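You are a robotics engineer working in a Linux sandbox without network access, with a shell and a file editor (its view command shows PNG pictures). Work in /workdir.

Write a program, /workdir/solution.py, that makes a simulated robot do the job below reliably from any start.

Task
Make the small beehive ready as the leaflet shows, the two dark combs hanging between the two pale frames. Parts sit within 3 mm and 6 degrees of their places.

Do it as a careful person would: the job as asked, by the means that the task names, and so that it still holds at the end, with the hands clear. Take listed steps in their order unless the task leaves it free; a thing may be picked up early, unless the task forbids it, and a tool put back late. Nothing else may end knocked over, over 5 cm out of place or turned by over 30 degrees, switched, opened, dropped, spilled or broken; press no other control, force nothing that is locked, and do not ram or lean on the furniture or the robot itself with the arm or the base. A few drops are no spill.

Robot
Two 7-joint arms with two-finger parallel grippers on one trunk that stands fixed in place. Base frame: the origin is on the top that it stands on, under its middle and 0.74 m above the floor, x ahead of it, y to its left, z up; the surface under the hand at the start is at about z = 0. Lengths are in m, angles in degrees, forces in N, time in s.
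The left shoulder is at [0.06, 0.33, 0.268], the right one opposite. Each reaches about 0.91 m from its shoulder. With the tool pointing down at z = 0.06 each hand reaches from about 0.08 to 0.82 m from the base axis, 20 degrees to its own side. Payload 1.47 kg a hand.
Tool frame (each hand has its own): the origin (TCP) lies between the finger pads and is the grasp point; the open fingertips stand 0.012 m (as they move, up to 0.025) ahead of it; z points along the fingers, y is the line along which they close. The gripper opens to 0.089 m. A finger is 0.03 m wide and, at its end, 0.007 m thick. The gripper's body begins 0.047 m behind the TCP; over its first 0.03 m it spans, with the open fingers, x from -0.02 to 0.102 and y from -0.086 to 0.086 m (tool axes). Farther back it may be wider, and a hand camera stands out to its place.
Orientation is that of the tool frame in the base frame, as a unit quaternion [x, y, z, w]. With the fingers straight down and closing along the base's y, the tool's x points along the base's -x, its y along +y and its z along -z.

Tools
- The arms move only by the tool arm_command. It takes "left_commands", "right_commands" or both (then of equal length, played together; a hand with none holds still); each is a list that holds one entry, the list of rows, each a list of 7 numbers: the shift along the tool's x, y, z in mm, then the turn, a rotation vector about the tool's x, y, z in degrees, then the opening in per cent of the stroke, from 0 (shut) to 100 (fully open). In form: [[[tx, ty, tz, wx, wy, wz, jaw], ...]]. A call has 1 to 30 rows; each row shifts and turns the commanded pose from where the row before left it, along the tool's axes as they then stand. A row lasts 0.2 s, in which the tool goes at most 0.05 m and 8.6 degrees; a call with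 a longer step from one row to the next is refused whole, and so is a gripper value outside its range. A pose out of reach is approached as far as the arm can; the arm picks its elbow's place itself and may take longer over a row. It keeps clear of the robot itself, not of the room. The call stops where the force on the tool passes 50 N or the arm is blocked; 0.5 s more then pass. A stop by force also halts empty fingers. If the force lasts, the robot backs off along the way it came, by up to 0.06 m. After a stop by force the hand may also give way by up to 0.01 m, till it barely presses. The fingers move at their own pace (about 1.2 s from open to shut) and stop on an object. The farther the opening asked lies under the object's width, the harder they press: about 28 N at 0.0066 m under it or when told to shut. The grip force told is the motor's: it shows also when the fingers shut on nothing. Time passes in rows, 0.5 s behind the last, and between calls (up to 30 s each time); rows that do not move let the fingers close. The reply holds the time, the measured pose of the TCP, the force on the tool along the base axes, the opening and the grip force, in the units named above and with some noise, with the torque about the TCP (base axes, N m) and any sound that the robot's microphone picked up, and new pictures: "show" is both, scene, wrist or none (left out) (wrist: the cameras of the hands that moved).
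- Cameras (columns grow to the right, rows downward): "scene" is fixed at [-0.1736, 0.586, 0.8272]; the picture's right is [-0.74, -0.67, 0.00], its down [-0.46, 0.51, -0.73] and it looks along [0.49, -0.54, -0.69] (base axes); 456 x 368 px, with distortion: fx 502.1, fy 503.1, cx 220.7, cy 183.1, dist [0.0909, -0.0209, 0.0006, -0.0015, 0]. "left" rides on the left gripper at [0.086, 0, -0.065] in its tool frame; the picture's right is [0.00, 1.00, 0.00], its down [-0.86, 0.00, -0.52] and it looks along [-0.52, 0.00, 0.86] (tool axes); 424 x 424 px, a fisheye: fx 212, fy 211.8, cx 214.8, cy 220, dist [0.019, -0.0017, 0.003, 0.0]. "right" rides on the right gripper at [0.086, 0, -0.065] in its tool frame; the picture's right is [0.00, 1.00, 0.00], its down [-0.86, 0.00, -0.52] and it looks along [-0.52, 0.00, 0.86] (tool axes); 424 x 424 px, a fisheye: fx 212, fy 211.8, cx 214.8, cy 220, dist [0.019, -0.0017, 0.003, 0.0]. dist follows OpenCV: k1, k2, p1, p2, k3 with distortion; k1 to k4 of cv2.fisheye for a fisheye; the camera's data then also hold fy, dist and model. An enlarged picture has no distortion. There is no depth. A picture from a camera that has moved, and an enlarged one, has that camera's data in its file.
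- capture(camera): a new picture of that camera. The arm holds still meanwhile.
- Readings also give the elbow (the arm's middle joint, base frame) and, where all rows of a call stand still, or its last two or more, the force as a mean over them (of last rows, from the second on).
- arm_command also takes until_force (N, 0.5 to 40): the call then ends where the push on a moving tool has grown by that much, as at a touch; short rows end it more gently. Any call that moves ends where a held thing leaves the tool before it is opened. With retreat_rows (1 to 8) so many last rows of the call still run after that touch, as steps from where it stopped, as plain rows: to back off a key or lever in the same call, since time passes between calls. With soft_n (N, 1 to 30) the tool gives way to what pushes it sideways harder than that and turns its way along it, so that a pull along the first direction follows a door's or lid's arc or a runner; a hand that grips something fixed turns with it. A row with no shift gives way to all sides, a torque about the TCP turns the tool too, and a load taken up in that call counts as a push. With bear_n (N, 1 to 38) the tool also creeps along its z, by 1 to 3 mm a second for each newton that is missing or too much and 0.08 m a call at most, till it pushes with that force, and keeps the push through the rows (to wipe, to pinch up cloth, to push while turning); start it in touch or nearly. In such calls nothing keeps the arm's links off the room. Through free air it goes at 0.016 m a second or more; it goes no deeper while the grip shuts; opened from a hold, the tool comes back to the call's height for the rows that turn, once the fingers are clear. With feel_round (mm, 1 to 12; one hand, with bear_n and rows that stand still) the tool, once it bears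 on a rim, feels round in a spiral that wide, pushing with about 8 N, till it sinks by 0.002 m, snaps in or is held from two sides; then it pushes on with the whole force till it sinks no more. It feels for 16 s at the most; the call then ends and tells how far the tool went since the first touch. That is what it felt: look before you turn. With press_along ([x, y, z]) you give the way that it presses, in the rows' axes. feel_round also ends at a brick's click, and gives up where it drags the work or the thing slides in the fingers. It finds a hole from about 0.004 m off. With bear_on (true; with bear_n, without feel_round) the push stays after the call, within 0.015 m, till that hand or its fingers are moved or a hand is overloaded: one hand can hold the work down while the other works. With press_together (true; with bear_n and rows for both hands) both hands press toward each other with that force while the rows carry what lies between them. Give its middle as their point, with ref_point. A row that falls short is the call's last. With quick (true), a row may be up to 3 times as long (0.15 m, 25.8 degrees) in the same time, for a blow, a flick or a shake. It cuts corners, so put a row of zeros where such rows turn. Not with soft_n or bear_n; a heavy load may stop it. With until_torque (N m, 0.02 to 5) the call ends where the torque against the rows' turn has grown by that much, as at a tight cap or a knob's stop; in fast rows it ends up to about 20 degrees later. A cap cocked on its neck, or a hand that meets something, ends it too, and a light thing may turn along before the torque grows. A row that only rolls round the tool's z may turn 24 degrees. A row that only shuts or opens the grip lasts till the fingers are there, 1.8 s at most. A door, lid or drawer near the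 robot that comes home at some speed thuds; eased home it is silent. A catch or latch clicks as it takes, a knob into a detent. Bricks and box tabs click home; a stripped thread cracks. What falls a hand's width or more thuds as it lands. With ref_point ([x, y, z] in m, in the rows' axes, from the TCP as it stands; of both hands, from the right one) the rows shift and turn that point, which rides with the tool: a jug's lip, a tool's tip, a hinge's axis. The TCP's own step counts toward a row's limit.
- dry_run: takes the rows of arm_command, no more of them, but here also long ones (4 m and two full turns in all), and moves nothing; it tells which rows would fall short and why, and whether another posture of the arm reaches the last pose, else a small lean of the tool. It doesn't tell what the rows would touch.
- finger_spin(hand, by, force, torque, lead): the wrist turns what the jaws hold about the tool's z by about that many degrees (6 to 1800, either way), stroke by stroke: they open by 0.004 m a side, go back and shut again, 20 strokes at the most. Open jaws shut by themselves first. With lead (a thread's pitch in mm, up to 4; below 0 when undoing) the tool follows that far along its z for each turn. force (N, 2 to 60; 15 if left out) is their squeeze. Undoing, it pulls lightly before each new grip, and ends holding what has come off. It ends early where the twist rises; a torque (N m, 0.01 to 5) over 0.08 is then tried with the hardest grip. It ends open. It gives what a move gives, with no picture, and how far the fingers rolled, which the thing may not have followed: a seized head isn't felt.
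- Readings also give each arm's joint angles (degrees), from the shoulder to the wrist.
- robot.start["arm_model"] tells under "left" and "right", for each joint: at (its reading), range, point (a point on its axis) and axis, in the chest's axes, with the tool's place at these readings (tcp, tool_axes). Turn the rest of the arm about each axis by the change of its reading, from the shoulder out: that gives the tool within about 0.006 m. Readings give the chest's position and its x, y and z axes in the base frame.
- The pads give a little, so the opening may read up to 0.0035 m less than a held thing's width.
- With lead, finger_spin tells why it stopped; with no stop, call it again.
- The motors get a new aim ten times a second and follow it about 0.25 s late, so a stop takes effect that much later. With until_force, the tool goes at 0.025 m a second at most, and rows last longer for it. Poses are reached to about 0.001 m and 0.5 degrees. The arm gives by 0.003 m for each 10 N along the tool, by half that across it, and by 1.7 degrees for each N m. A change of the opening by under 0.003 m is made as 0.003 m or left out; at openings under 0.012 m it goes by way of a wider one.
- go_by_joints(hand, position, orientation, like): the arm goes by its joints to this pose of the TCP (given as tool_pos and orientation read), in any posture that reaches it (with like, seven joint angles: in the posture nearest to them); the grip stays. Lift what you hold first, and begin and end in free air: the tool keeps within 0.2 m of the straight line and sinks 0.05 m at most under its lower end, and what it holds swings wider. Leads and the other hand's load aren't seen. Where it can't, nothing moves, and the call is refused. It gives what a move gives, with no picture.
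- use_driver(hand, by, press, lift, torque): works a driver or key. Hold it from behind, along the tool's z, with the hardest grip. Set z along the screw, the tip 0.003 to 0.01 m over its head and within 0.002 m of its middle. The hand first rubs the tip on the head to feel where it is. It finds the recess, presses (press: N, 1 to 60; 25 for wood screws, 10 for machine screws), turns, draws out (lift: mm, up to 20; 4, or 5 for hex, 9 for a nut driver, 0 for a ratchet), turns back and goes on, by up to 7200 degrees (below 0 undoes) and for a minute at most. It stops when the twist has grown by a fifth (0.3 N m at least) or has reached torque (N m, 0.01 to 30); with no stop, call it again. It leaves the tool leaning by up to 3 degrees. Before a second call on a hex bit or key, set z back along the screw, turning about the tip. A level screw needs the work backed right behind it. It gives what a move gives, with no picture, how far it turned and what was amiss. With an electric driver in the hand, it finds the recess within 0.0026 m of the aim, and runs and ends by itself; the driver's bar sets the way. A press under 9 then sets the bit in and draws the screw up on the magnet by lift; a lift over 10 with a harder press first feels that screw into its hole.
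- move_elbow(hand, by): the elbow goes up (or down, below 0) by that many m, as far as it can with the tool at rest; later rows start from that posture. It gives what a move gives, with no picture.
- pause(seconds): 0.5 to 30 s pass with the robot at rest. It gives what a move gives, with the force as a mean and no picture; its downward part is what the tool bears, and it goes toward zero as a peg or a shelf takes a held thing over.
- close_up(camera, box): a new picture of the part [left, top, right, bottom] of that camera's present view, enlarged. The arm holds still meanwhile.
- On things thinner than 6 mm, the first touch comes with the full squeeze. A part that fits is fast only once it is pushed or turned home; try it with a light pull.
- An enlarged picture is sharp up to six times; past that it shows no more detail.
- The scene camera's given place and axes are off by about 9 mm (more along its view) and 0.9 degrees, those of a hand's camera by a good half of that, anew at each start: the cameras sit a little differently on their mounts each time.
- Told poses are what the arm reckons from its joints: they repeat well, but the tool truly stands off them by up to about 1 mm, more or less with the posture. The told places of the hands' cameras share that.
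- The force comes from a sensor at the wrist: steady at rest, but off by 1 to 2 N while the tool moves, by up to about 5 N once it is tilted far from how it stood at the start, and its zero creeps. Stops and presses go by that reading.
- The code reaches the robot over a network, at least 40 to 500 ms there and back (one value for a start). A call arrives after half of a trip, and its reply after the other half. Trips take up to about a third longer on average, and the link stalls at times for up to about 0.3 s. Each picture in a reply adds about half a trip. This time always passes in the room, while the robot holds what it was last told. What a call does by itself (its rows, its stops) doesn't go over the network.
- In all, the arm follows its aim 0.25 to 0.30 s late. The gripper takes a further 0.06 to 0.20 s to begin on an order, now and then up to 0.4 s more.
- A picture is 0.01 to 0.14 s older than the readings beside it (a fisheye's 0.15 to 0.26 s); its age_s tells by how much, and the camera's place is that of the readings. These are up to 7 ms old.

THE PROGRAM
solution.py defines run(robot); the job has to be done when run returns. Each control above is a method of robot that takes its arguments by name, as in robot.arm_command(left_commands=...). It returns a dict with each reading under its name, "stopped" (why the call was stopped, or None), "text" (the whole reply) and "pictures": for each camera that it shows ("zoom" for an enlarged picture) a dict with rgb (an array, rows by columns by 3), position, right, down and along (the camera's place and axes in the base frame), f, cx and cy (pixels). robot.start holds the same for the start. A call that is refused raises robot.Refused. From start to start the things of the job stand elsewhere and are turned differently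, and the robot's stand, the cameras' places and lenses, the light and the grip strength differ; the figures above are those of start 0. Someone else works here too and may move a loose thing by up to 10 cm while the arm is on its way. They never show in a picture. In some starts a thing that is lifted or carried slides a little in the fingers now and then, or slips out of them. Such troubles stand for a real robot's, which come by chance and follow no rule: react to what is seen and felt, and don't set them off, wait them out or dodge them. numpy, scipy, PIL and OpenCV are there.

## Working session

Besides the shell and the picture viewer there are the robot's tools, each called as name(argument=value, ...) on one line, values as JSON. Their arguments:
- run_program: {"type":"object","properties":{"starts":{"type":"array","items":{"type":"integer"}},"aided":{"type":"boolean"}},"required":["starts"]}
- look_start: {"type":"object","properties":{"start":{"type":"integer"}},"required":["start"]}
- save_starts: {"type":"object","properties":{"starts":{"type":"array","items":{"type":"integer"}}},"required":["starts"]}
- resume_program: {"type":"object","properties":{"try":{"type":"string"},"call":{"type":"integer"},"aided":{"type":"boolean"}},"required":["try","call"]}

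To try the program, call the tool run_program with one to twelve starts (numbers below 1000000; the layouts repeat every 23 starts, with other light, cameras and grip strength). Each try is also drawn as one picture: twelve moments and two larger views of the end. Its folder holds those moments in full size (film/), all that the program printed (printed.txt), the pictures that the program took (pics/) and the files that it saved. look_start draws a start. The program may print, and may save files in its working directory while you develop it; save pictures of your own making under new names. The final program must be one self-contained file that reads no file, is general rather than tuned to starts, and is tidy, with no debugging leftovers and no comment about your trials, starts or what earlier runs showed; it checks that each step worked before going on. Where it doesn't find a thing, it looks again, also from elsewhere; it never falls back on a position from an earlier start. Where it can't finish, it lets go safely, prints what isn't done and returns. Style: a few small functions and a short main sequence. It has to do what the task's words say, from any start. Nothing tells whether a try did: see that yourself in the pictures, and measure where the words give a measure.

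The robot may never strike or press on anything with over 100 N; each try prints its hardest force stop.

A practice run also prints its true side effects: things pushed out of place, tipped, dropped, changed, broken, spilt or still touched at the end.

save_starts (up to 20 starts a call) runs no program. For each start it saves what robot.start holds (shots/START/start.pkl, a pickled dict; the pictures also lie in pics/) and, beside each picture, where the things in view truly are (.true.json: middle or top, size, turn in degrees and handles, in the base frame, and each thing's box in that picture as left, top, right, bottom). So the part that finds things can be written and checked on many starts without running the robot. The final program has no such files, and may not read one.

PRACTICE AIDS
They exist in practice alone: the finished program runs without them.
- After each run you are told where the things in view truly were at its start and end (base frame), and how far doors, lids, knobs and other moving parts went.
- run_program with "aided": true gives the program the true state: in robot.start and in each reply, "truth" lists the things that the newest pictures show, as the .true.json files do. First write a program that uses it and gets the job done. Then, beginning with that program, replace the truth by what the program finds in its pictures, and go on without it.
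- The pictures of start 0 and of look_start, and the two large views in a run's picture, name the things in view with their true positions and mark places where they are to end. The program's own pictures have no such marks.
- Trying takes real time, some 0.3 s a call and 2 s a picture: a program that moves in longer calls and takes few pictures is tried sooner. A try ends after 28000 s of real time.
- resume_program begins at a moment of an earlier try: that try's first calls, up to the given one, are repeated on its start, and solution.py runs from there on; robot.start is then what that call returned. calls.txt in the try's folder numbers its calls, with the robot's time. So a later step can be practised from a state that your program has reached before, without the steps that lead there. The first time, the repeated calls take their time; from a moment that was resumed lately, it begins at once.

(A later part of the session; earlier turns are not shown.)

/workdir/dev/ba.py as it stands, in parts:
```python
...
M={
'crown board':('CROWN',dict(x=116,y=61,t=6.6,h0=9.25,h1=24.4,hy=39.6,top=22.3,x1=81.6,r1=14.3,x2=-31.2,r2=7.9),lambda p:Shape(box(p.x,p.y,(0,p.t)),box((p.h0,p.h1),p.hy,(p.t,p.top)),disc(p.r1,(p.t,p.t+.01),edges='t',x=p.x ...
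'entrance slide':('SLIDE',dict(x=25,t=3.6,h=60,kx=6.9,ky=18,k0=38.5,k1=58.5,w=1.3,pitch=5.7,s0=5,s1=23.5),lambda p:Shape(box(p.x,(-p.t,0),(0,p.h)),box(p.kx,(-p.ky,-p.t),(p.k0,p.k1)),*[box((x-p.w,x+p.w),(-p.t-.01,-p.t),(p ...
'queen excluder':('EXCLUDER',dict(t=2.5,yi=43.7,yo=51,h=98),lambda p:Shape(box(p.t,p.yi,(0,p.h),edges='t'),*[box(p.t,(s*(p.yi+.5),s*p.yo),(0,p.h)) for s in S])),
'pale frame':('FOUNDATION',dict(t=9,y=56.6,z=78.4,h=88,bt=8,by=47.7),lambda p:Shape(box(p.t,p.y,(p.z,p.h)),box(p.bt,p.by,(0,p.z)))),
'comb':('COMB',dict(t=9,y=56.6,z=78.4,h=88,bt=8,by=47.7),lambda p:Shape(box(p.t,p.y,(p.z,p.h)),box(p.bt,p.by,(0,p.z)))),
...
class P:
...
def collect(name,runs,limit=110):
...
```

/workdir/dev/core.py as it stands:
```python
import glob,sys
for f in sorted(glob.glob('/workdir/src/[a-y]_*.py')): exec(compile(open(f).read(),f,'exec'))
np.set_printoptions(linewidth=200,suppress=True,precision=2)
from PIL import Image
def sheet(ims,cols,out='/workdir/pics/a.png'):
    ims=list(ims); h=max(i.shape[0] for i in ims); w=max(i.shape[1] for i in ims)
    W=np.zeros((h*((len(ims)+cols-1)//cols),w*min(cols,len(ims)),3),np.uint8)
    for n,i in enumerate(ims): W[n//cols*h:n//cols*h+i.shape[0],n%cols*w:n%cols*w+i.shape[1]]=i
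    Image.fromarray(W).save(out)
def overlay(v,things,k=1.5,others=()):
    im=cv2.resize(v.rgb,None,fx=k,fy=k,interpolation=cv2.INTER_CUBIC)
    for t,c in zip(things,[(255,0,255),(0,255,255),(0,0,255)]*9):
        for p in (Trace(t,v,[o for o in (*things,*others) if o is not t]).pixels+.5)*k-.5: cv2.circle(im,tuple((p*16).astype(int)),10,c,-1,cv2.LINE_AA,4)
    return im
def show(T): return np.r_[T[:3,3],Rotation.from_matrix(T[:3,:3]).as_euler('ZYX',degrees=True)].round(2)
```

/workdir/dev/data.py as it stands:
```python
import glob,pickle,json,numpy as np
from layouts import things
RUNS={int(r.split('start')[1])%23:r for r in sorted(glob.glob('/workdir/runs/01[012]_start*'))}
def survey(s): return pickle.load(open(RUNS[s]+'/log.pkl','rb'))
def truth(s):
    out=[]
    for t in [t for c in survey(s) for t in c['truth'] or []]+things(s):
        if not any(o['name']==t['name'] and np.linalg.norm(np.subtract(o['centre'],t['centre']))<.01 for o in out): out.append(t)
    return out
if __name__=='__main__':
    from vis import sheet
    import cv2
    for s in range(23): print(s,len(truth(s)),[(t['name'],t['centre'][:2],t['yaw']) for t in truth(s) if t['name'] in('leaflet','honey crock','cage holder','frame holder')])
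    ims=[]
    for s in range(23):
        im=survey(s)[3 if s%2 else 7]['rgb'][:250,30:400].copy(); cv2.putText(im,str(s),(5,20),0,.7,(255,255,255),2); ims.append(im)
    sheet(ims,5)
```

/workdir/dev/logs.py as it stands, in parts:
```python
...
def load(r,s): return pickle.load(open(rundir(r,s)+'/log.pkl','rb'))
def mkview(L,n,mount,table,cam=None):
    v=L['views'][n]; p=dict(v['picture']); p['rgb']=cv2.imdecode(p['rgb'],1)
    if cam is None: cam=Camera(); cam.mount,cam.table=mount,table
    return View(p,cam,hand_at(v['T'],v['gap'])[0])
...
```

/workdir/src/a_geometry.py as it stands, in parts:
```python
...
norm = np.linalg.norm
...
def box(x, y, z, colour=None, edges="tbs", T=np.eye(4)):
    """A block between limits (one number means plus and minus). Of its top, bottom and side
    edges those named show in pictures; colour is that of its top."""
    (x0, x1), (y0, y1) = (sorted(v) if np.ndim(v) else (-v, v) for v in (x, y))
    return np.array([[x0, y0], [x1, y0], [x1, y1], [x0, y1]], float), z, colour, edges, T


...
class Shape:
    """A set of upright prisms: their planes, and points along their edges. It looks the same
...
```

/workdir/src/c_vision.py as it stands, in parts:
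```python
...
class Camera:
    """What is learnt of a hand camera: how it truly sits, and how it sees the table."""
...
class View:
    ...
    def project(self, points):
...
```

View /workdir/runs/029_start53/film.png

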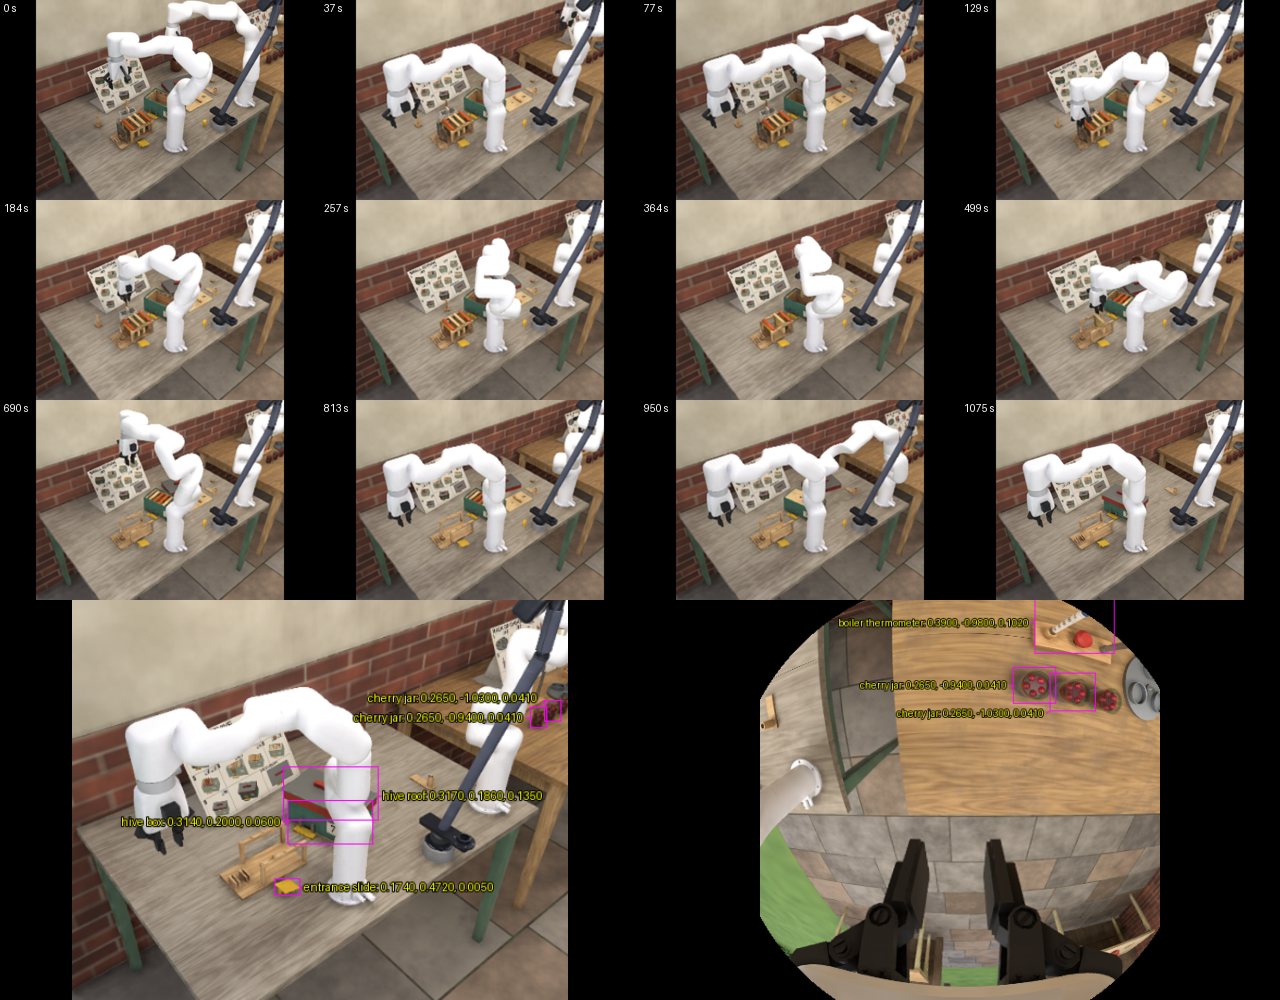

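```bash
cd /workdir/dev; export OMP_NUM_THREADS=1; cat > drops.py <<'EOF'
from logs import *
def drops(runs=((28,(46,47,48,50,51,54,55,57)),)):
    for r,ss in runs:
        for s in ss:
            L=load(r,s)
            for i,d in enumerate(L['drops']):
                yield (s,i),L,d
def vs(L,d,ids):
    cams={}
    for a in ('left','right'):
        cams[a]=Camera(); cams[a].mount,cams[a].table=d['mounts'][a],d['tables'][a]
    return [mkview(L,n,None,None,cams[L['views'][n]['arm']]) for n in ids]
if __name__=='__main__':
    for k,L,d in drops():
        t=d['truth']
        print(k,d['shape'],d['at'].round(),t and (np.multiply(t['centre'],1000).round(),t['yaw'],t['tilt']),len(d['close']), t and round(norm((np.multiply(t['centre'],1000)-d['at'])[:2])))
EOF
python3 drops.py
```

```text
(46, 0) CROWN [323. -80. 167.] (array([ 317., -141.,   75.]), -103.0, 34) 3 61
(47, 0) CAGE [ 164. -284.  174.] (array([ 165., -287.,   27.]), -130.0, 0) 0 3
(47, 1) BUNG [ 345. -356.  103.] (array([ 275., -382.,   10.]), -93.0, 180) 3 75
(47, 2) SLIDE [222. 321. 160.] (array([190., 255.,   9.]), 154.0, 90) 0 73
(47, 3) FLOAT [467. 242. 180.] (array([466., 242.,  45.]), 46.0, 0) 3 1
(47, 4) TROUGH [421. 358. 203.] (array([442., 436.,  49.]), 164.0, 0) 3 81
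(47, 5) EXCLUDER [228. 436. 178.] (array([229., 436.,  61.]), -69.0, 0) 3 1
(47, 6) COMB [247. 392. 146.] (array([247., 392.,  62.]), -67.0, 0) 3 0
(47, 7) FOUNDATION [238. 182. 199.] (array([255., 118.,  21.]), -93.0, 89) 3 66
(48, 0) CROWN [ 214. -388.  167.] (array([ 245., -444.,   10.]), -22.0, 173) 3 64
(50, 0) CROWN [215.  25. 166.] (array([240.,  77., 132.]), -82.0, 0) 3 58
(51, 0) ROOF [ 439. -548.  183.] (array([ 422., -535.,   29.]), -93.0, 0) 3 21
(51, 1) CAGE [ 319. -682.  163.] (array([ 326., -780.,   10.]), -137.0, 82) 3 98
(51, 2) BUNG [ 217. -378.  165.] (array([ 182., -215.,   10.]), -31.0, 180) 0 166
(51, 3) SLIDE [470. 114. 160.] (array([526., 153.,   5.]), -87.0, 71) 3 68
(51, 4) FLOAT [105. -41. 171.] (array([104., -39.,  45.]), 49.0, 0) 1 2
(51, 5) TROUGH [410.  -9. 203.] (array([405.,   2.,  50.]), -3.0, 90) 3 12
(51, 6) EXCLUDER [296.  99. 204.] (array([296.,  52., 109.]), -82.0, 90) 3 47
(54, 0) CAGE [ 108. -444.  158.] (array([  74., -469.,   10.]), 2.0, 82) 0 42
(54, 1) BUNG [ 213. -101.  164.] (array([ 241., -236.,   17.]), 96.0, 180) 3 138
(54, 2) SLIDE [320. 409. 160.] (array([385., 423.,   9.]), 76.0, 90) 3 66
(54, 3) FLOAT [433.  -8. 200.] (array([506., -12.,  13.]), -59.0, 100) 3 73
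(54, 4) TROUGH [222. 480. 132.] (array([216., 474.,  49.]), -53.0, 0) 3 9
(54, 5) EXCLUDER [317. 325. 200.] (array([319., 327.,  61.]), -103.0, 5) 3 3
(54, 6) COMB [282. 159. 176.] (array([281., 158.,  62.]), -106.0, 0) 3 1
(54, 7) FOUNDATION [301. 237. 183.] (array([300., 238.,  62.]), -103.0, 0) 3 1
(55, 0) CAGE [ 128. -600.  182.] (array([ 163., -586.,   14.]), 110.0, 72) 3 38
(55, 1) BUNG [ 363. -538.  165.] (array([ 339., -513.,   10.]), 43.0, 0) 3 34
(55, 2) SLIDE [410. -52. 160.] (array([350., -79.,   9.]), -62.0, 90) 3 66
(55, 3) FLOAT [ 473. -156.  154.] (array([ 473., -155.,   45.]), -106.0, 0) 3 1
(55, 4) TROUGH [378.  -8. 203.] (array([462.,  98.,  24.]), -154.0, 90) 3 135
(55, 5) EXCLUDER [210. -29. 203.] (array([374., -50.,  18.]), 57.0, 90) 3 165
(55, 6) COMB [154.  93. 152.] (array([156.,  95.,  62.]), -97.0, 0) 3 3
(55, 7) FOUNDATION [146.  14. 156.] (array([146.,  11.,  62.]), -96.0, 0) 2 3
(57, 0) ROOF [455. -67. 183.] (array([448., -67.,  32.]), -169.0, 2) 3 7
(57, 1) CAGE [ 359. -405.  169.] (array([ 342., -413.,   10.]), 111.0, 82) 3 19
(57, 2) BUNG [127. -64. 105.] (array([131., -74.,  10.]), 164.0, 0) 3 11
(57, 3) SLIDE [371. 558.  99.] (array([378., 605.,   5.]), -13.0, 71) 3 47
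(57, 4) FLOAT [469. 281. 200.] (array([498., 338.,  13.]), -120.0, 100) 3 64
(57, 5) TROUGH [357. 240. 203.] (array([353., 242.,  49.]), 103.0, 0) 3 5
(57, 6) EXCLUDER [241. 442. 194.] (array([238., 441.,  61.]), -77.0, 0) 3 3
(57, 7) COMB [251. 395. 174.] (array([250., 395.,  62.]), -78.0, 0) 3 1
(57, 8) FOUNDATION [289. 253. 199.] (array([105., 182.,   9.]), 98.0, 89) 1 197
```

```bash
cd /workdir/dev; export OMP_NUM_THREADS=1; cat > t_v.py <<'EOF'
from drops import *
want=eval(sys.argv[1]); ims=[]
for k,L,d in drops():
    if k in want:
        V=vs(L,d,d['close']); V+=V[-1:]*(3-len(V))
        ims+=[cv2.resize(v.rgb,(300,300),interpolation=cv2.INTER_AREA) for v in V]
sheet(ims,6)
EOF
python3 t_v.py "[(47,7),(51,6),(55,5),(57,8),(54,3),(55,0),(54,1),(55,4)]"
```

```text
(no output)
```

View /workdir/pics/a.png

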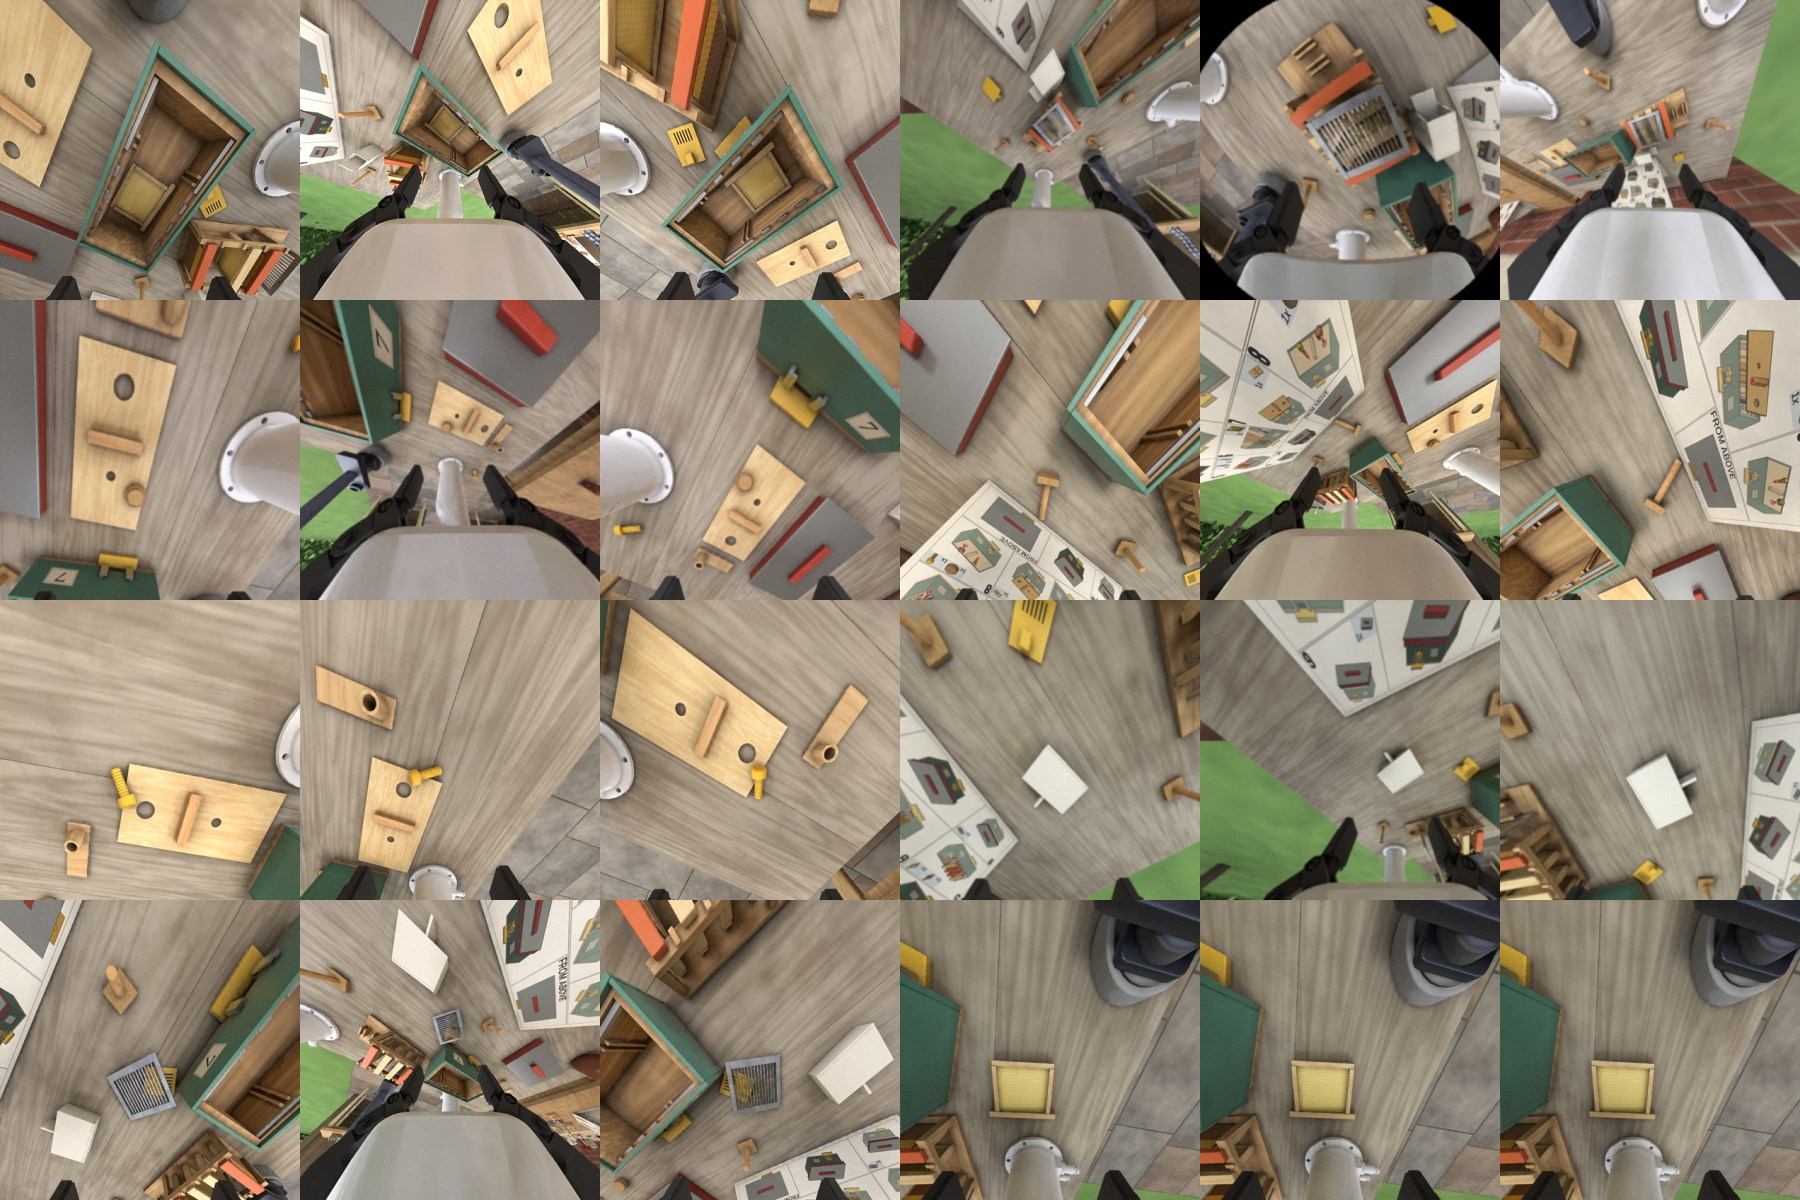

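```bash
cd /workdir/dev; export OMP_NUM_THREADS=1; cat > t_v2.py <<'EOF'
from drops import *
ims=[]
def crop(v,c,r):
    p=v.project(np.array([c]))[0]; M=np.array([[300/r,0,300-p[0]*300/r],[0,300/r,300-p[1]*300/r]]); return cv2.warpAffine(v.rgb,M,(600,600),flags=cv2.INTER_CUBIC)
for k,L,d in drops():
    if k in[(57,8),(55,5),(54,3)]:
        V=vs(L,d,d['close']); print(V[0].rgb.shape,V[0].focal); ims.append(crop(V[0],np.multiply(d['truth']['centre'],1000),90))
    if k==(55,7):
        V=vs(L,d,d['close']); ims+=[crop(v,np.multiply(d['truth']['centre'],1000),130) for v in V]
    if k==(47,7):
        V=vs(L,d,d['close']); ims.append(crop(V[2],[238,330,60],130))
sheet(ims,3)
EOF
python3 t_v2.py
```

```text
(424, 424, 3) [222.6 222.6]
(424, 424, 3) [235.1 235.1]
(424, 424, 3) [216.2 216.2]
```

View /workdir/pics/a.png

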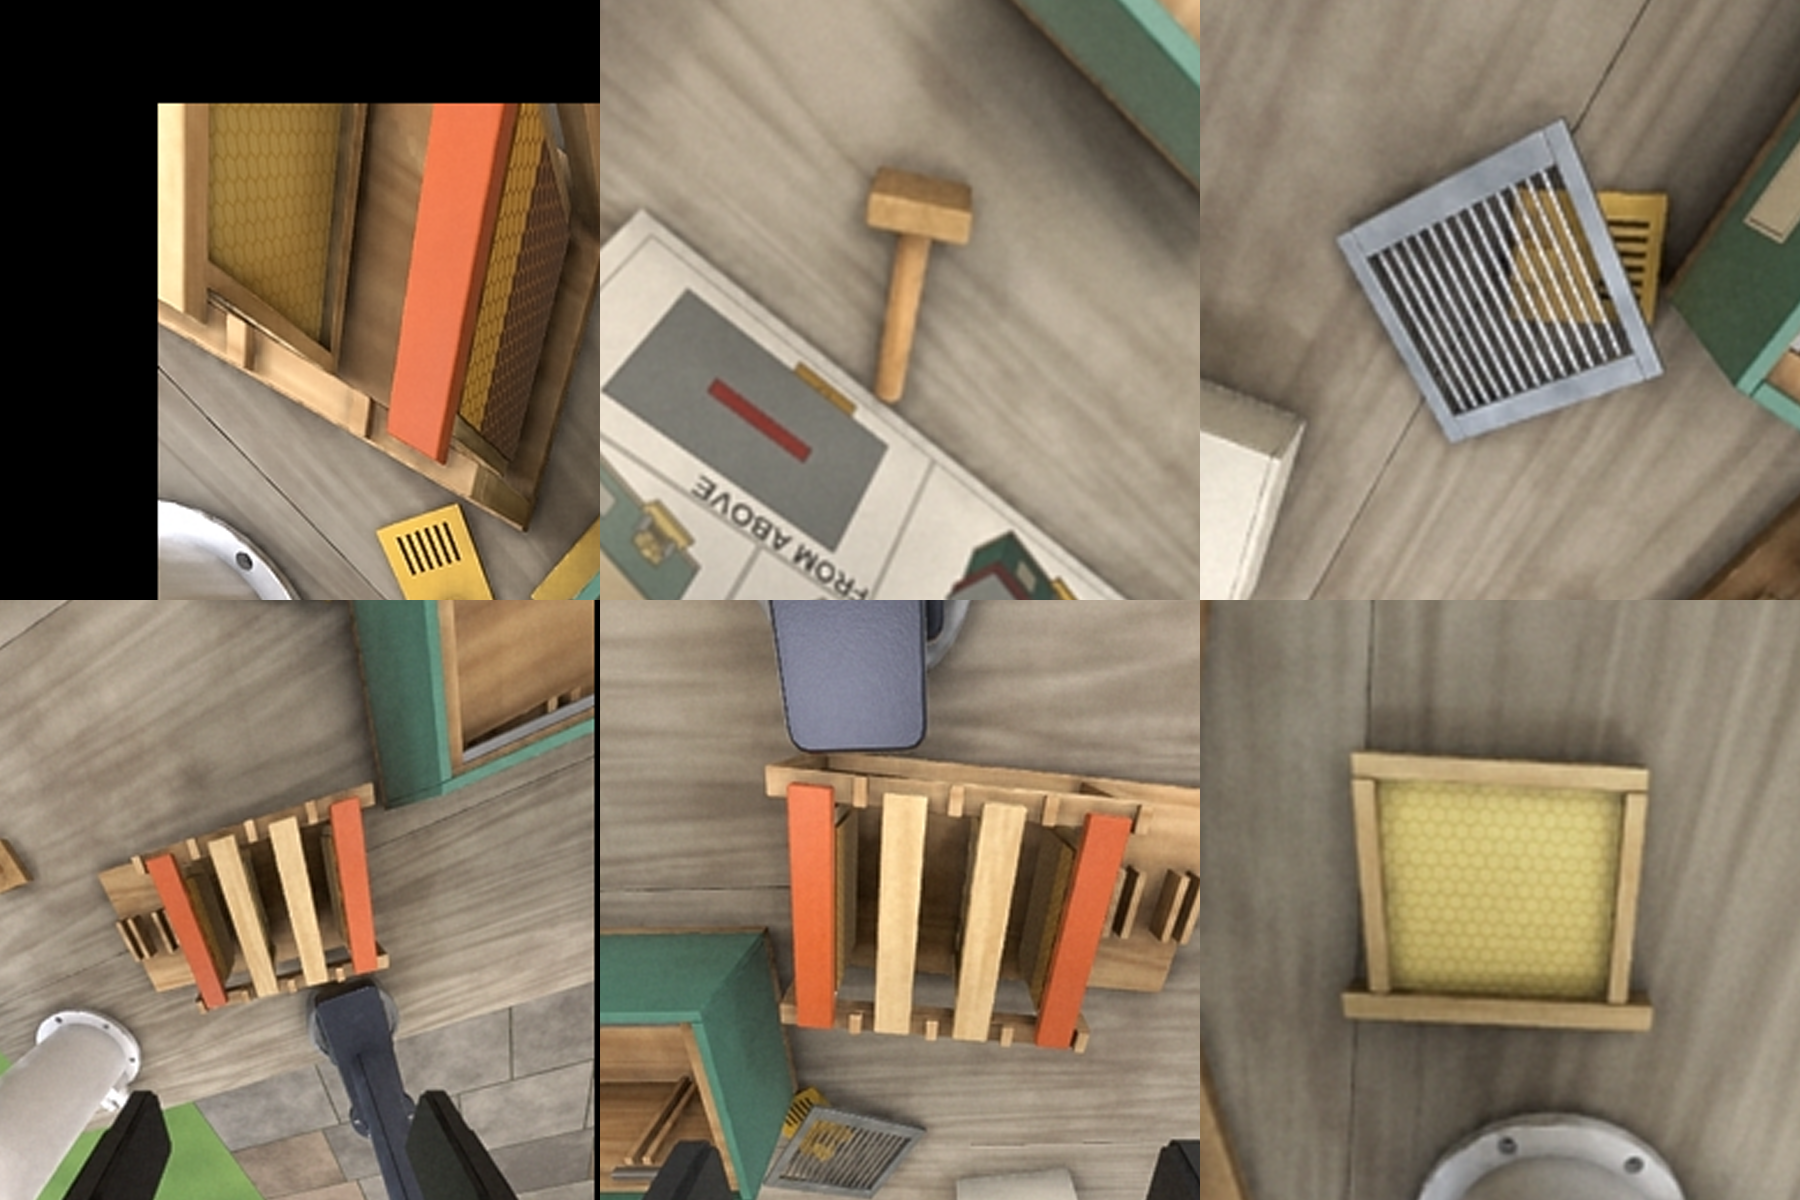

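```bash
cd /workdir/dev; export OMP_NUM_THREADS=1; cat ba.py; python3 - <<'EOF'
from data import truth
for t in truth(0): print(t['name'],t.get('size'),t.get('handles'))
EOF
grep -n "fit#.* comb \[" ../runs/029_start52/log.txt | cut -c1-130 | head -24
```

```text
"""joint least squares for a shape's dimensions, over logged close views and true centres"""
from logs import *
import collections
from scipy.spatial import cKDTree
NM={'pale frame':'foundation frame','comb':'comb frame','float':'cork float','roof':'hive roof','hive':'hive box'}
S=SIDES
M={
'crown board':('CROWN',dict(x=116,y=61,t=6.6,h0=9.25,h1=24.4,hy=39.6,top=22.3,x1=81.6,r1=14.3,x2=-31.2,r2=7.9),lambda p:Shape(box(p.x,p.y,(0,p.t)),box((p.h0,p.h1),p.hy,(p.t,p.top)),disc(p.r1,(p.t,p.t+.01),edges='t',x=p.x1),disc(p.r2,(p.t,p.t+.01),edges='t',x=p.x2))),
'entrance slide':('SLIDE',dict(x=25,t=3.6,h=60,kx=6.9,ky=18,k0=38.5,k1=58.5,w=1.3,pitch=5.7,s0=5,s1=23.5),lambda p:Shape(box(p.x,(-p.t,0),(0,p.h)),box(p.kx,(-p.ky,-p.t),(p.k0,p.k1)),*[box((x-p.w,x+p.w),(-p.t-.01,-p.t),(p.s0,p.s1)) for x in np.arange(-2.5,3)*p.pitch])),
'queen excluder':('EXCLUDER',dict(t=2.5,yi=43.7,yo=51,h=98),lambda p:Shape(box(p.t,p.yi,(0,p.h),edges='t'),*[box(p.t,(s*(p.yi+.5),s*p.yo),(0,p.h)) for s in S])),
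'pale frame':('FOUNDATION',dict(t=9,y=56.6,z=78.4,h=88,bt=8,by=47.7),lambda p:Shape(box(p.t,p.y,(p.z,p.h)),box(p.bt,p.by,(0,p.z)))),
'comb':('COMB',dict(t=9,y=56.6,z=78.4,h=88,bt=8,by=47.7),lambda p:Shape(box(p.t,p.y,(p.z,p.h)),box(p.bt,p.by,(0,p.z)))),
'feeder trough':('TROUGH',dict(xi=21.1,xo=23.4,yi=47.7,yo=50,h=69.5,hx=20.5,hy=2.4,top=97),lambda p:Shape(*[b for s in S for b in (box((s*p.xi,s*p.xo),p.yo,(0,p.h)),box(p.xi,(s*p.yi,s*p.yo),(0,p.h),edges='t'))],box(p.hx,p.hy,(2,p.top)),box(p.xo,p.yo,(0,2.3),edges='b'))),
'float':('FLOAT',dict(x=18.9,t=9.8,r=6.1,z=89,rt=5,top=90),lambda p:Shape(box(p.x,p.x,(0,p.t)),disc(p.r,(p.t,p.z)),disc(p.rt,(p.z,p.top),edges='t'))),
'feed bung':('BUNG',dict(r0=12.8,z0=5.5,r=18.2,z1=17.7,rt=16.3,top=19.8),lambda p:Shape(disc(p.r0,(0,p.z0)),disc(p.r,(p.z0,p.z1)),disc(p.rt,(p.z1,p.top),edges='t'),density=1)),
'queen cage':('CAGE',dict(r0=7,z0=39.5,r=12,z1=52,rt=10,top=54),lambda p:Shape(disc(p.r0,(0,p.z0)),disc(p.r,(p.z0,p.z1)),disc(p.rt,(p.z1,p.top),edges='t'),density=1)),
'roof':('ROOF',dict(x=135,y=80,z0=35,z1=37,xi=133,yi=78,hx=59,hy=9.5,top=57),lambda p:Shape(box(p.x,p.y,(p.z0,p.z1)),box(p.xi,p.yi,(0,p.z0)),box(p.hx,p.hy,(p.z1,p.top)))),
}
class P:
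    def __init__(s,d): s.__dict__.update(d)
def collect(name,runs,limit=110):
    out=[]
    for d in [d for r in runs for d in sorted(glob.glob('/workdir/runs/%03d_*'%r))]:
        L=pickle.load(open(d+'/log.pkl','rb')); G={}; count=collections.Counter()
        for i,f in enumerate(L['fits']):
            if f['name']==name and not f['effort'] and len(f['views'])==1: G.setdefault(f['views'][0],i)
        for n,i in G.items():
            f=L['fits'][i]; v=L['views'][n]; tr=[t for t in v['truth'] or [] if t['name']==NM.get(name,name)]
            if not tr or not f['share']>.45: continue
            m=apply(f['T'],globals()[f['shape']].middle); c=min((np.multiply(t['centre'],1000) for t in tr),key=lambda c:norm(c-m))
            kind='held' if f['axes'] is not None else 'base' if not f['spread'][3] else 'check' if tuple(f['spread'])==(3,3,3,2,2,2) else 'take'
            count[kind]+=1
            if norm(c-m)>6 or count[kind]>4: continue
            th,V,O,f=mkfit(L,i); O=[o for o in O if o.distance_to_box(th.points).min()<100 and not(o.name=='crown board' and kind=='check')]
            out.append([th,V,O,f['axes'],f['spread'],kind,c,v['T'][:3,:3],th.T])
    return out[::max(1,round(len(out)/limit))]
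def adjust(name,runs,fixed=(),rounds=6):
    _,p0,make=M[name]; p=dict(p0); keys=[k for k in p if k not in fixed]; C=collect(name,runs)
    for it in range(rounds+1):
        shape=make(P(p)); alt=[make(P({**p,k:p[k]+1e-4})) for k in keys]; tree=cKDTree(np.c_[shape.points])
        H=np.eye(len(keys))*2.; g=-2.*np.array([p[k]-p0[k] for k in keys]); res=collections.defaultdict(list)
        for case in C:
            th,V,O,axes,spread,kind,c,R,T=case; th.shape=shape; th.T=T; A=shift(*th.middle) if axes is None else axes
            sp=np.array(spread,float); 
            def place(s): th.T=A@twist(s*sp)@inv(A)@T
            marks=traces(th,V,O)
            if not marks or len(marks[0].points)<25: continue
            mk=marks[0]; J=linearise(place,np.zeros(6),marks); idx=tree.query(mk.points)[1]; pts=mk.points; D=[]
            for a in alt: mk.points=a.points[idx]; D.append(mk.offsets()/1e-4)
            mk.points=pts; D=np.array(D); reach=4 if it<2 else 2.5 if 0 else 3
            st,pl=mk.edges(reach); b=np.argmax(st*np.exp(-(pl/reach)**2),axis=1); st,pl=(a[np.arange(len(a)),b] for a in (st,pl))
            Jc=np.array([(apply(A@twist(e*1e-3*sp)@inv(A)@T,shape.middle)-th.middle)/1e-3 for e in np.eye(6)]); Dc=np.array([T[:3,:3]@(a.middle-shape.middle)/1e-4 for a in alt]); rc=c-th.middle
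            s=np.zeros(6)
            for _ in range(5):
                w=st/(1+((s@J-pl)/(reach/4))**2)*.2
                Hp=J*w@J.T+Jc@Jc.T/.6**2+np.eye(6)*2; s=np.linalg.solve(Hp,J*w@pl+Jc@rc/.6**2)
            X=D*w@J.T+Dc@Jc.T/.6**2
            H+=D*w@D.T+Dc@Dc.T/.6**2-X@np.linalg.solve(Hp,X.T); g+=D*w@(pl-s@J)+Dc@(rc-s@Jc)/.6**2
            place(s); case[8]=th.T
            if it in(0,rounds):
                for _ in range(3): q=fit(th,V,spread,O,axes,0)
                res[kind].append([*(c-th.middle)@R,q])
        if res:
            for k in sorted(res):
                a=np.array(res[k]); a=a[~np.isnan(a).any(1)]; print('  %-6s n=%3d'%(k,len(a)),'mean',a[:,:3].mean(0).round(1),'sd',a[:,:3].std(0).round(1),'share %.2f'%a[:,3].mean(),flush=True)
        if it==rounds: break
        for k,d in zip(keys,np.linalg.solve(H,g)): p[k]+=float(np.clip(1.5*d,-1,1))
        if it in(0,rounds-3,rounds-1): print(name,{k:round(v,2) for k,v in p.items()},flush=True)
if __name__=='__main__':
    runs=list(map(int,os.environ.get('R','25 27').split()))
    for a in sys.argv[1:]:
        a,*fixed=a.split(':'); adjust(next(n for n in M if a in n),runs,fixed,int(os.environ.get('N',8)))
hive box [0.246, 0.165, 0.12] None
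foundation frame [0.018, 0.114, 0.088] None
comb frame [0.02, 0.114, 0.088] None
comb frame [0.02, 0.114, 0.088] None
foundation frame [0.018, 0.114, 0.088] None
queen excluder [0.005, 0.102, 0.098] None
entrance slide [0.05, 0.018, 0.06] None
feeder trough [0.047, 0.1, 0.097] None
cork float [0.038, 0.038, 0.09] None
cork float [0.038, 0.038, 0.09] None
crown board [0.232, 0.122, 0.023] None
queen cage [0.024, 0.024, 0.054] None
feed bung [0.036, 0.036, 0.02] None
hive roof [0.27, 0.16, 0.057] None
cage holder [0.036, 0.104, 0.05] None
frame holder [0.24, 0.128, 0.101] None
leaflet [0.42, 0.193, 0.265] None
368: 397.9 fit#203* comb [53] share 0.67 d [-2.  -0.7 -0.2  0.  -0.2  0.1] at [294.  384.7  17.8 -91.2   0.    0.2] 
370: 400.7 fit#204* comb [54] share 0.67 d [ 0.5  0.   0.3 -0.   0.3 -0.2] at [294.3 384.7  18.1 -91.4  -0.   -0.1] 
371: 400.7 fit#205 comb [54] share 0.68 d [ 0. -0.  0. -0.  0. -0.] at [294.4 384.7  18.1 -91.4  -0.   -0.1] 
372: 400.7 fit#206* comb [54] share 0.68 d [-0.1  0.2 -0.   0.  -0.  -0.1] at [293.9 384.9  17.8 -91.3   0.    0.2] 
373: 400.7 fit#207 comb [54] share 0.69 d [ 0. -0. -0.  0. -0.  0.] at [294.  384.9  17.8 -91.2   0.    0.2] 
374: 400.7 fit#208* comb [53, 54] share 0.70 d [ 0.  -0.1  0.  -0.   0.1  0. ] at [294.3 384.6  18.2 -91.4  -0.1  -0.3] 
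375: 400.7 fit#209 comb [53, 54] share 0.70 d [ 0. -0. -0. -0.  0.  0.] at [294.3 384.6  18.2 -91.4  -0.1  -0.3] 
376: 400.7 fit#210* comb [53, 54] share 0.71 d [ 0.1 -0.1  0.1 -0.   0.1  0. ] at [294.4 384.6  18.2 -91.4  -0.1  -0.2] 
377: 400.7 fit#211 comb [53, 54] share 0.72 d [-0.  0.  0. -0.  0. -0.] at [294.3 384.6  18.2 -91.4  -0.1  -0.2] 
395: 420.7 fit#220* comb [55, 56] share 0.75 d [ 0.5  0.2 -0.3  0.1 -0.7  0.4] at [235.2  97.6 154.5  77.5  -0.   -0.6] 
396: 420.7 fit#221 comb [55, 56] share 0.75 d [ 0.1  0.  -0.2 -0.  -0.1  0. ] at [235.3  97.6 154.3  77.6  -0.   -0.7] 
397: 420.7 fit#222* comb [55, 56] share 0.74 d [ 0.6  0.2 -0.5  0.  -0.8  0.4] at [235.3  97.6 154.3  77.6  -0.   -0.7] 
398: 420.7 fit#223 comb [55, 56] share 0.75 d [ 0.1  0.  -0.2  0.   0.   0. ] at [235.3  97.6 154.1  77.6  -0.   -0.6] 
405: 429.6 fit#228* comb [57] share 0.80 d [ 0.1 -0.3  0.3 -0.1  0.2 -0. ] at [234.4  97.1  43.9  76.9   0.1   0.2] 
406: 429.6 fit#229 comb [57] share 0.79 d [-0.  -0.   0.1 -0.   0.  -0. ] at [234.3  97.1  44.   76.9   0.1   0.3] 
407: 429.6 fit#230* comb [57] share 0.79 d [-0.1 -0.2  0.6 -0.1  0.5  0. ] at [233.9  97.4  44.3  77.    0.1   0.5] 
408: 429.6 fit#231 comb [57] share 0.80 d [-0. -0.  0. -0.  0.  0.] at [233.8  97.4  44.4  77.    0.1   0.5] 
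419: 444.5 fit#236* comb [59] share 0.74 d [-0.3 -0.1  0.1  0.1  0.1 -0.2] at [233.   97.3  22.7  76.9  -0.1   0.2] 
420: 444.5 fit#237 comb [59] share 0.75 d [-0.2  0.   0.1  0.   0.1  0.1] at [232.8  97.3  22.8  76.9  -0.1   0.2] 
421: 444.5 fit#238* comb [59] share 0.82 d [-0.1 -0.1  3.7 -0.2 -0.7 -0.1] at [233.9  96.9  26.3  77.    0.1  -0.8] 
422: 444.5 fit#239 comb [59] share 0.79 d [ 0.  -0.  -0.   0.  -0.1  0. ] at [234.   96.9  26.3  77.1   0.1  -0.8] 
431: 459.9 fit#240* comb [60] share 0.70 d [-2.7 -0.7  0.3  0.   0.1 -0.4] at [290.4 264.7  18.3 -91.6   0.   -0.1] 
433: 462.7 fit#241* comb [61] share 0.67 d [-0.2 -0.  -0.  -0.  -0.  -0.1] at [290.2 264.7  18.3 -91.8  -0.   -0.1] 
434: 462.7 fit#242 comb [61] share 0.69 d [-0.  0. -0. -0.  0. -0.] at [290.2 264.7  18.3 -91.8  -0.   -0.1] 
```

```bash
cd /workdir/dev; export OMP_NUM_THREADS=1; python3 - <<'EOF'
s=open('ba.py').read()
a=s.index("'pale frame':('FOUNDATION'"); b=s.index("'feeder trough'")
s=s[:a]+"""'pale frame':('FOUNDATION',dict(t=8.9,y=56.6,z=78.7,h=88,bt=7.8,by=48,yi=41,zb=7,st=1),lambda p:Shape(box(p.t,p.y,(p.z,p.h)),*[box(p.bt,(s*p.yi,s*p.by),(0,p.z)) for s in S],box(p.bt,p.yi,(0,p.zb)),box(p.st,p.yi,(p.zb,p.z),edges=''))),
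'comb':('COMB',dict(t=8.9,y=56.6,z=78.7,h=88,bt=7.8,by=48,st=10,sy=41,s0=7,s1=77.5),lambda p:Shape(box(p.t,p.y,(p.z,p.h)),box(p.bt,p.by,(0,p.z)),box(p.st,p.sy,(p.s0,p.s1)))),
"""+s[b:]
open('ba.py','w').write(s)
EOF
(R="27 29" python3 ba.py "pale frame" > /tmp/ba1.txt 2>&1 &); R="27 29" python3 ba.py comb; sleep 20; cat /tmp/ba1.txt; K=1.4 C=3 python3 logs.py 29 52 221 229 204
```

```text
  check  n= 38 mean [-0.2 -0.2  0.2] sd [0.5 0.4 0.4] share 0.72
  held   n= 40 mean [-0.2 -0.1 -0.1] sd [0.6 0.6 0.4] share 0.76
  take   n= 40 mean [ 0.1  0.2 -0.1] sd [0.6 0.5 0.3] share 0.72
comb {'t': 8.92, 'y': 56.57, 'z': 78.25, 'h': 87.97, 'bt': 7.81, 'by': 48.1, 'st': 9.95, 'sy': 41.07, 's0': 7.11, 's1': 78.0}
comb {'t': 8.93, 'y': 56.53, 'z': 78.23, 'h': 87.89, 'bt': 7.91, 'by': 48.25, 'st': 9.92, 'sy': 41.11, 's0': 7.0, 's1': 78.91}
comb {'t': 8.93, 'y': 56.52, 'z': 78.19, 'h': 87.86, 'bt': 7.92, 'by': 48.3, 'st': 9.91, 'sy': 41.21, 's0': 7.01, 's1': 79.03}
  check  n= 38 mean [-0.2 -0.2  0.2] sd [0.4 0.4 0.4] share 0.73
  held   n= 40 mean [ 0.  -0.  -0.1] sd [0.6 0.4 0.4] share 0.76
  take   n= 40 mean [ 0.1  0.1 -0. ] sd [0.4 0.3 0.2] share 0.73
  check  n= 40 mean [ 0.  -0.1  0. ] sd [0.4 0.1 0.4] share 0.88
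  held   n= 48 mean [ 0.5 -0.1 -0.5] sd [0.6 0.4 0.5] share 0.80
  take   n= 40 mean [ 0.1  0.  -0.1] sd [0.7 0.5 0.3] share 0.76
pale frame {'t': 8.88, 'y': 56.58, 'z': 79.19, 'h': 88.09, 'bt': 7.68, 'by': 47.79, 'yi': 41.0, 'zb': 7.0, 'st': 1.0}
pale frame {'t': 8.88, 'y': 56.61, 'z': 78.99, 'h': 87.89, 'bt': 7.7, 'by': 47.82, 'yi': 41.0, 'zb': 7.0, 'st': 1.0}
pale frame {'t': 8.88, 'y': 56.61, 'z': 78.98, 'h': 87.84, 'bt': 7.71, 'by': 47.82, 'yi': 41.0, 'zb': 7.0, 'st': 1.0}
  check  n= 40 mean [-0.1 -0.   0.1] sd [0.3 0.  0.4] share 0.87
  held   n= 48 mean [ 0.2 -0.  -0.2] sd [0.6 0.3 0.5] share 0.80
  take   n= 40 mean [ 0.  0. -0.] sd [0.5 0.3 0.2] share 0.77
```

```bash
cd /workdir/dev; export OMP_NUM_THREADS=1; cat > t_fr.py <<'EOF'
from ba import *
ims=[]
for name in ('pale frame','comb'):
    _,p,make=M[name]; C=collect(name,[29],12); sh=make(P(p))
    for kind in ('held','take','held'):
        c=[c for c in C if c[5]==kind][len(ims)%3//2]; c[0].shape=sh; ims.append(overlay(c[1][0],[c[0]],1.4,c[2]))
sheet(ims,3)
EOF
python3 t_fr.py
```

```text
(no output)
```

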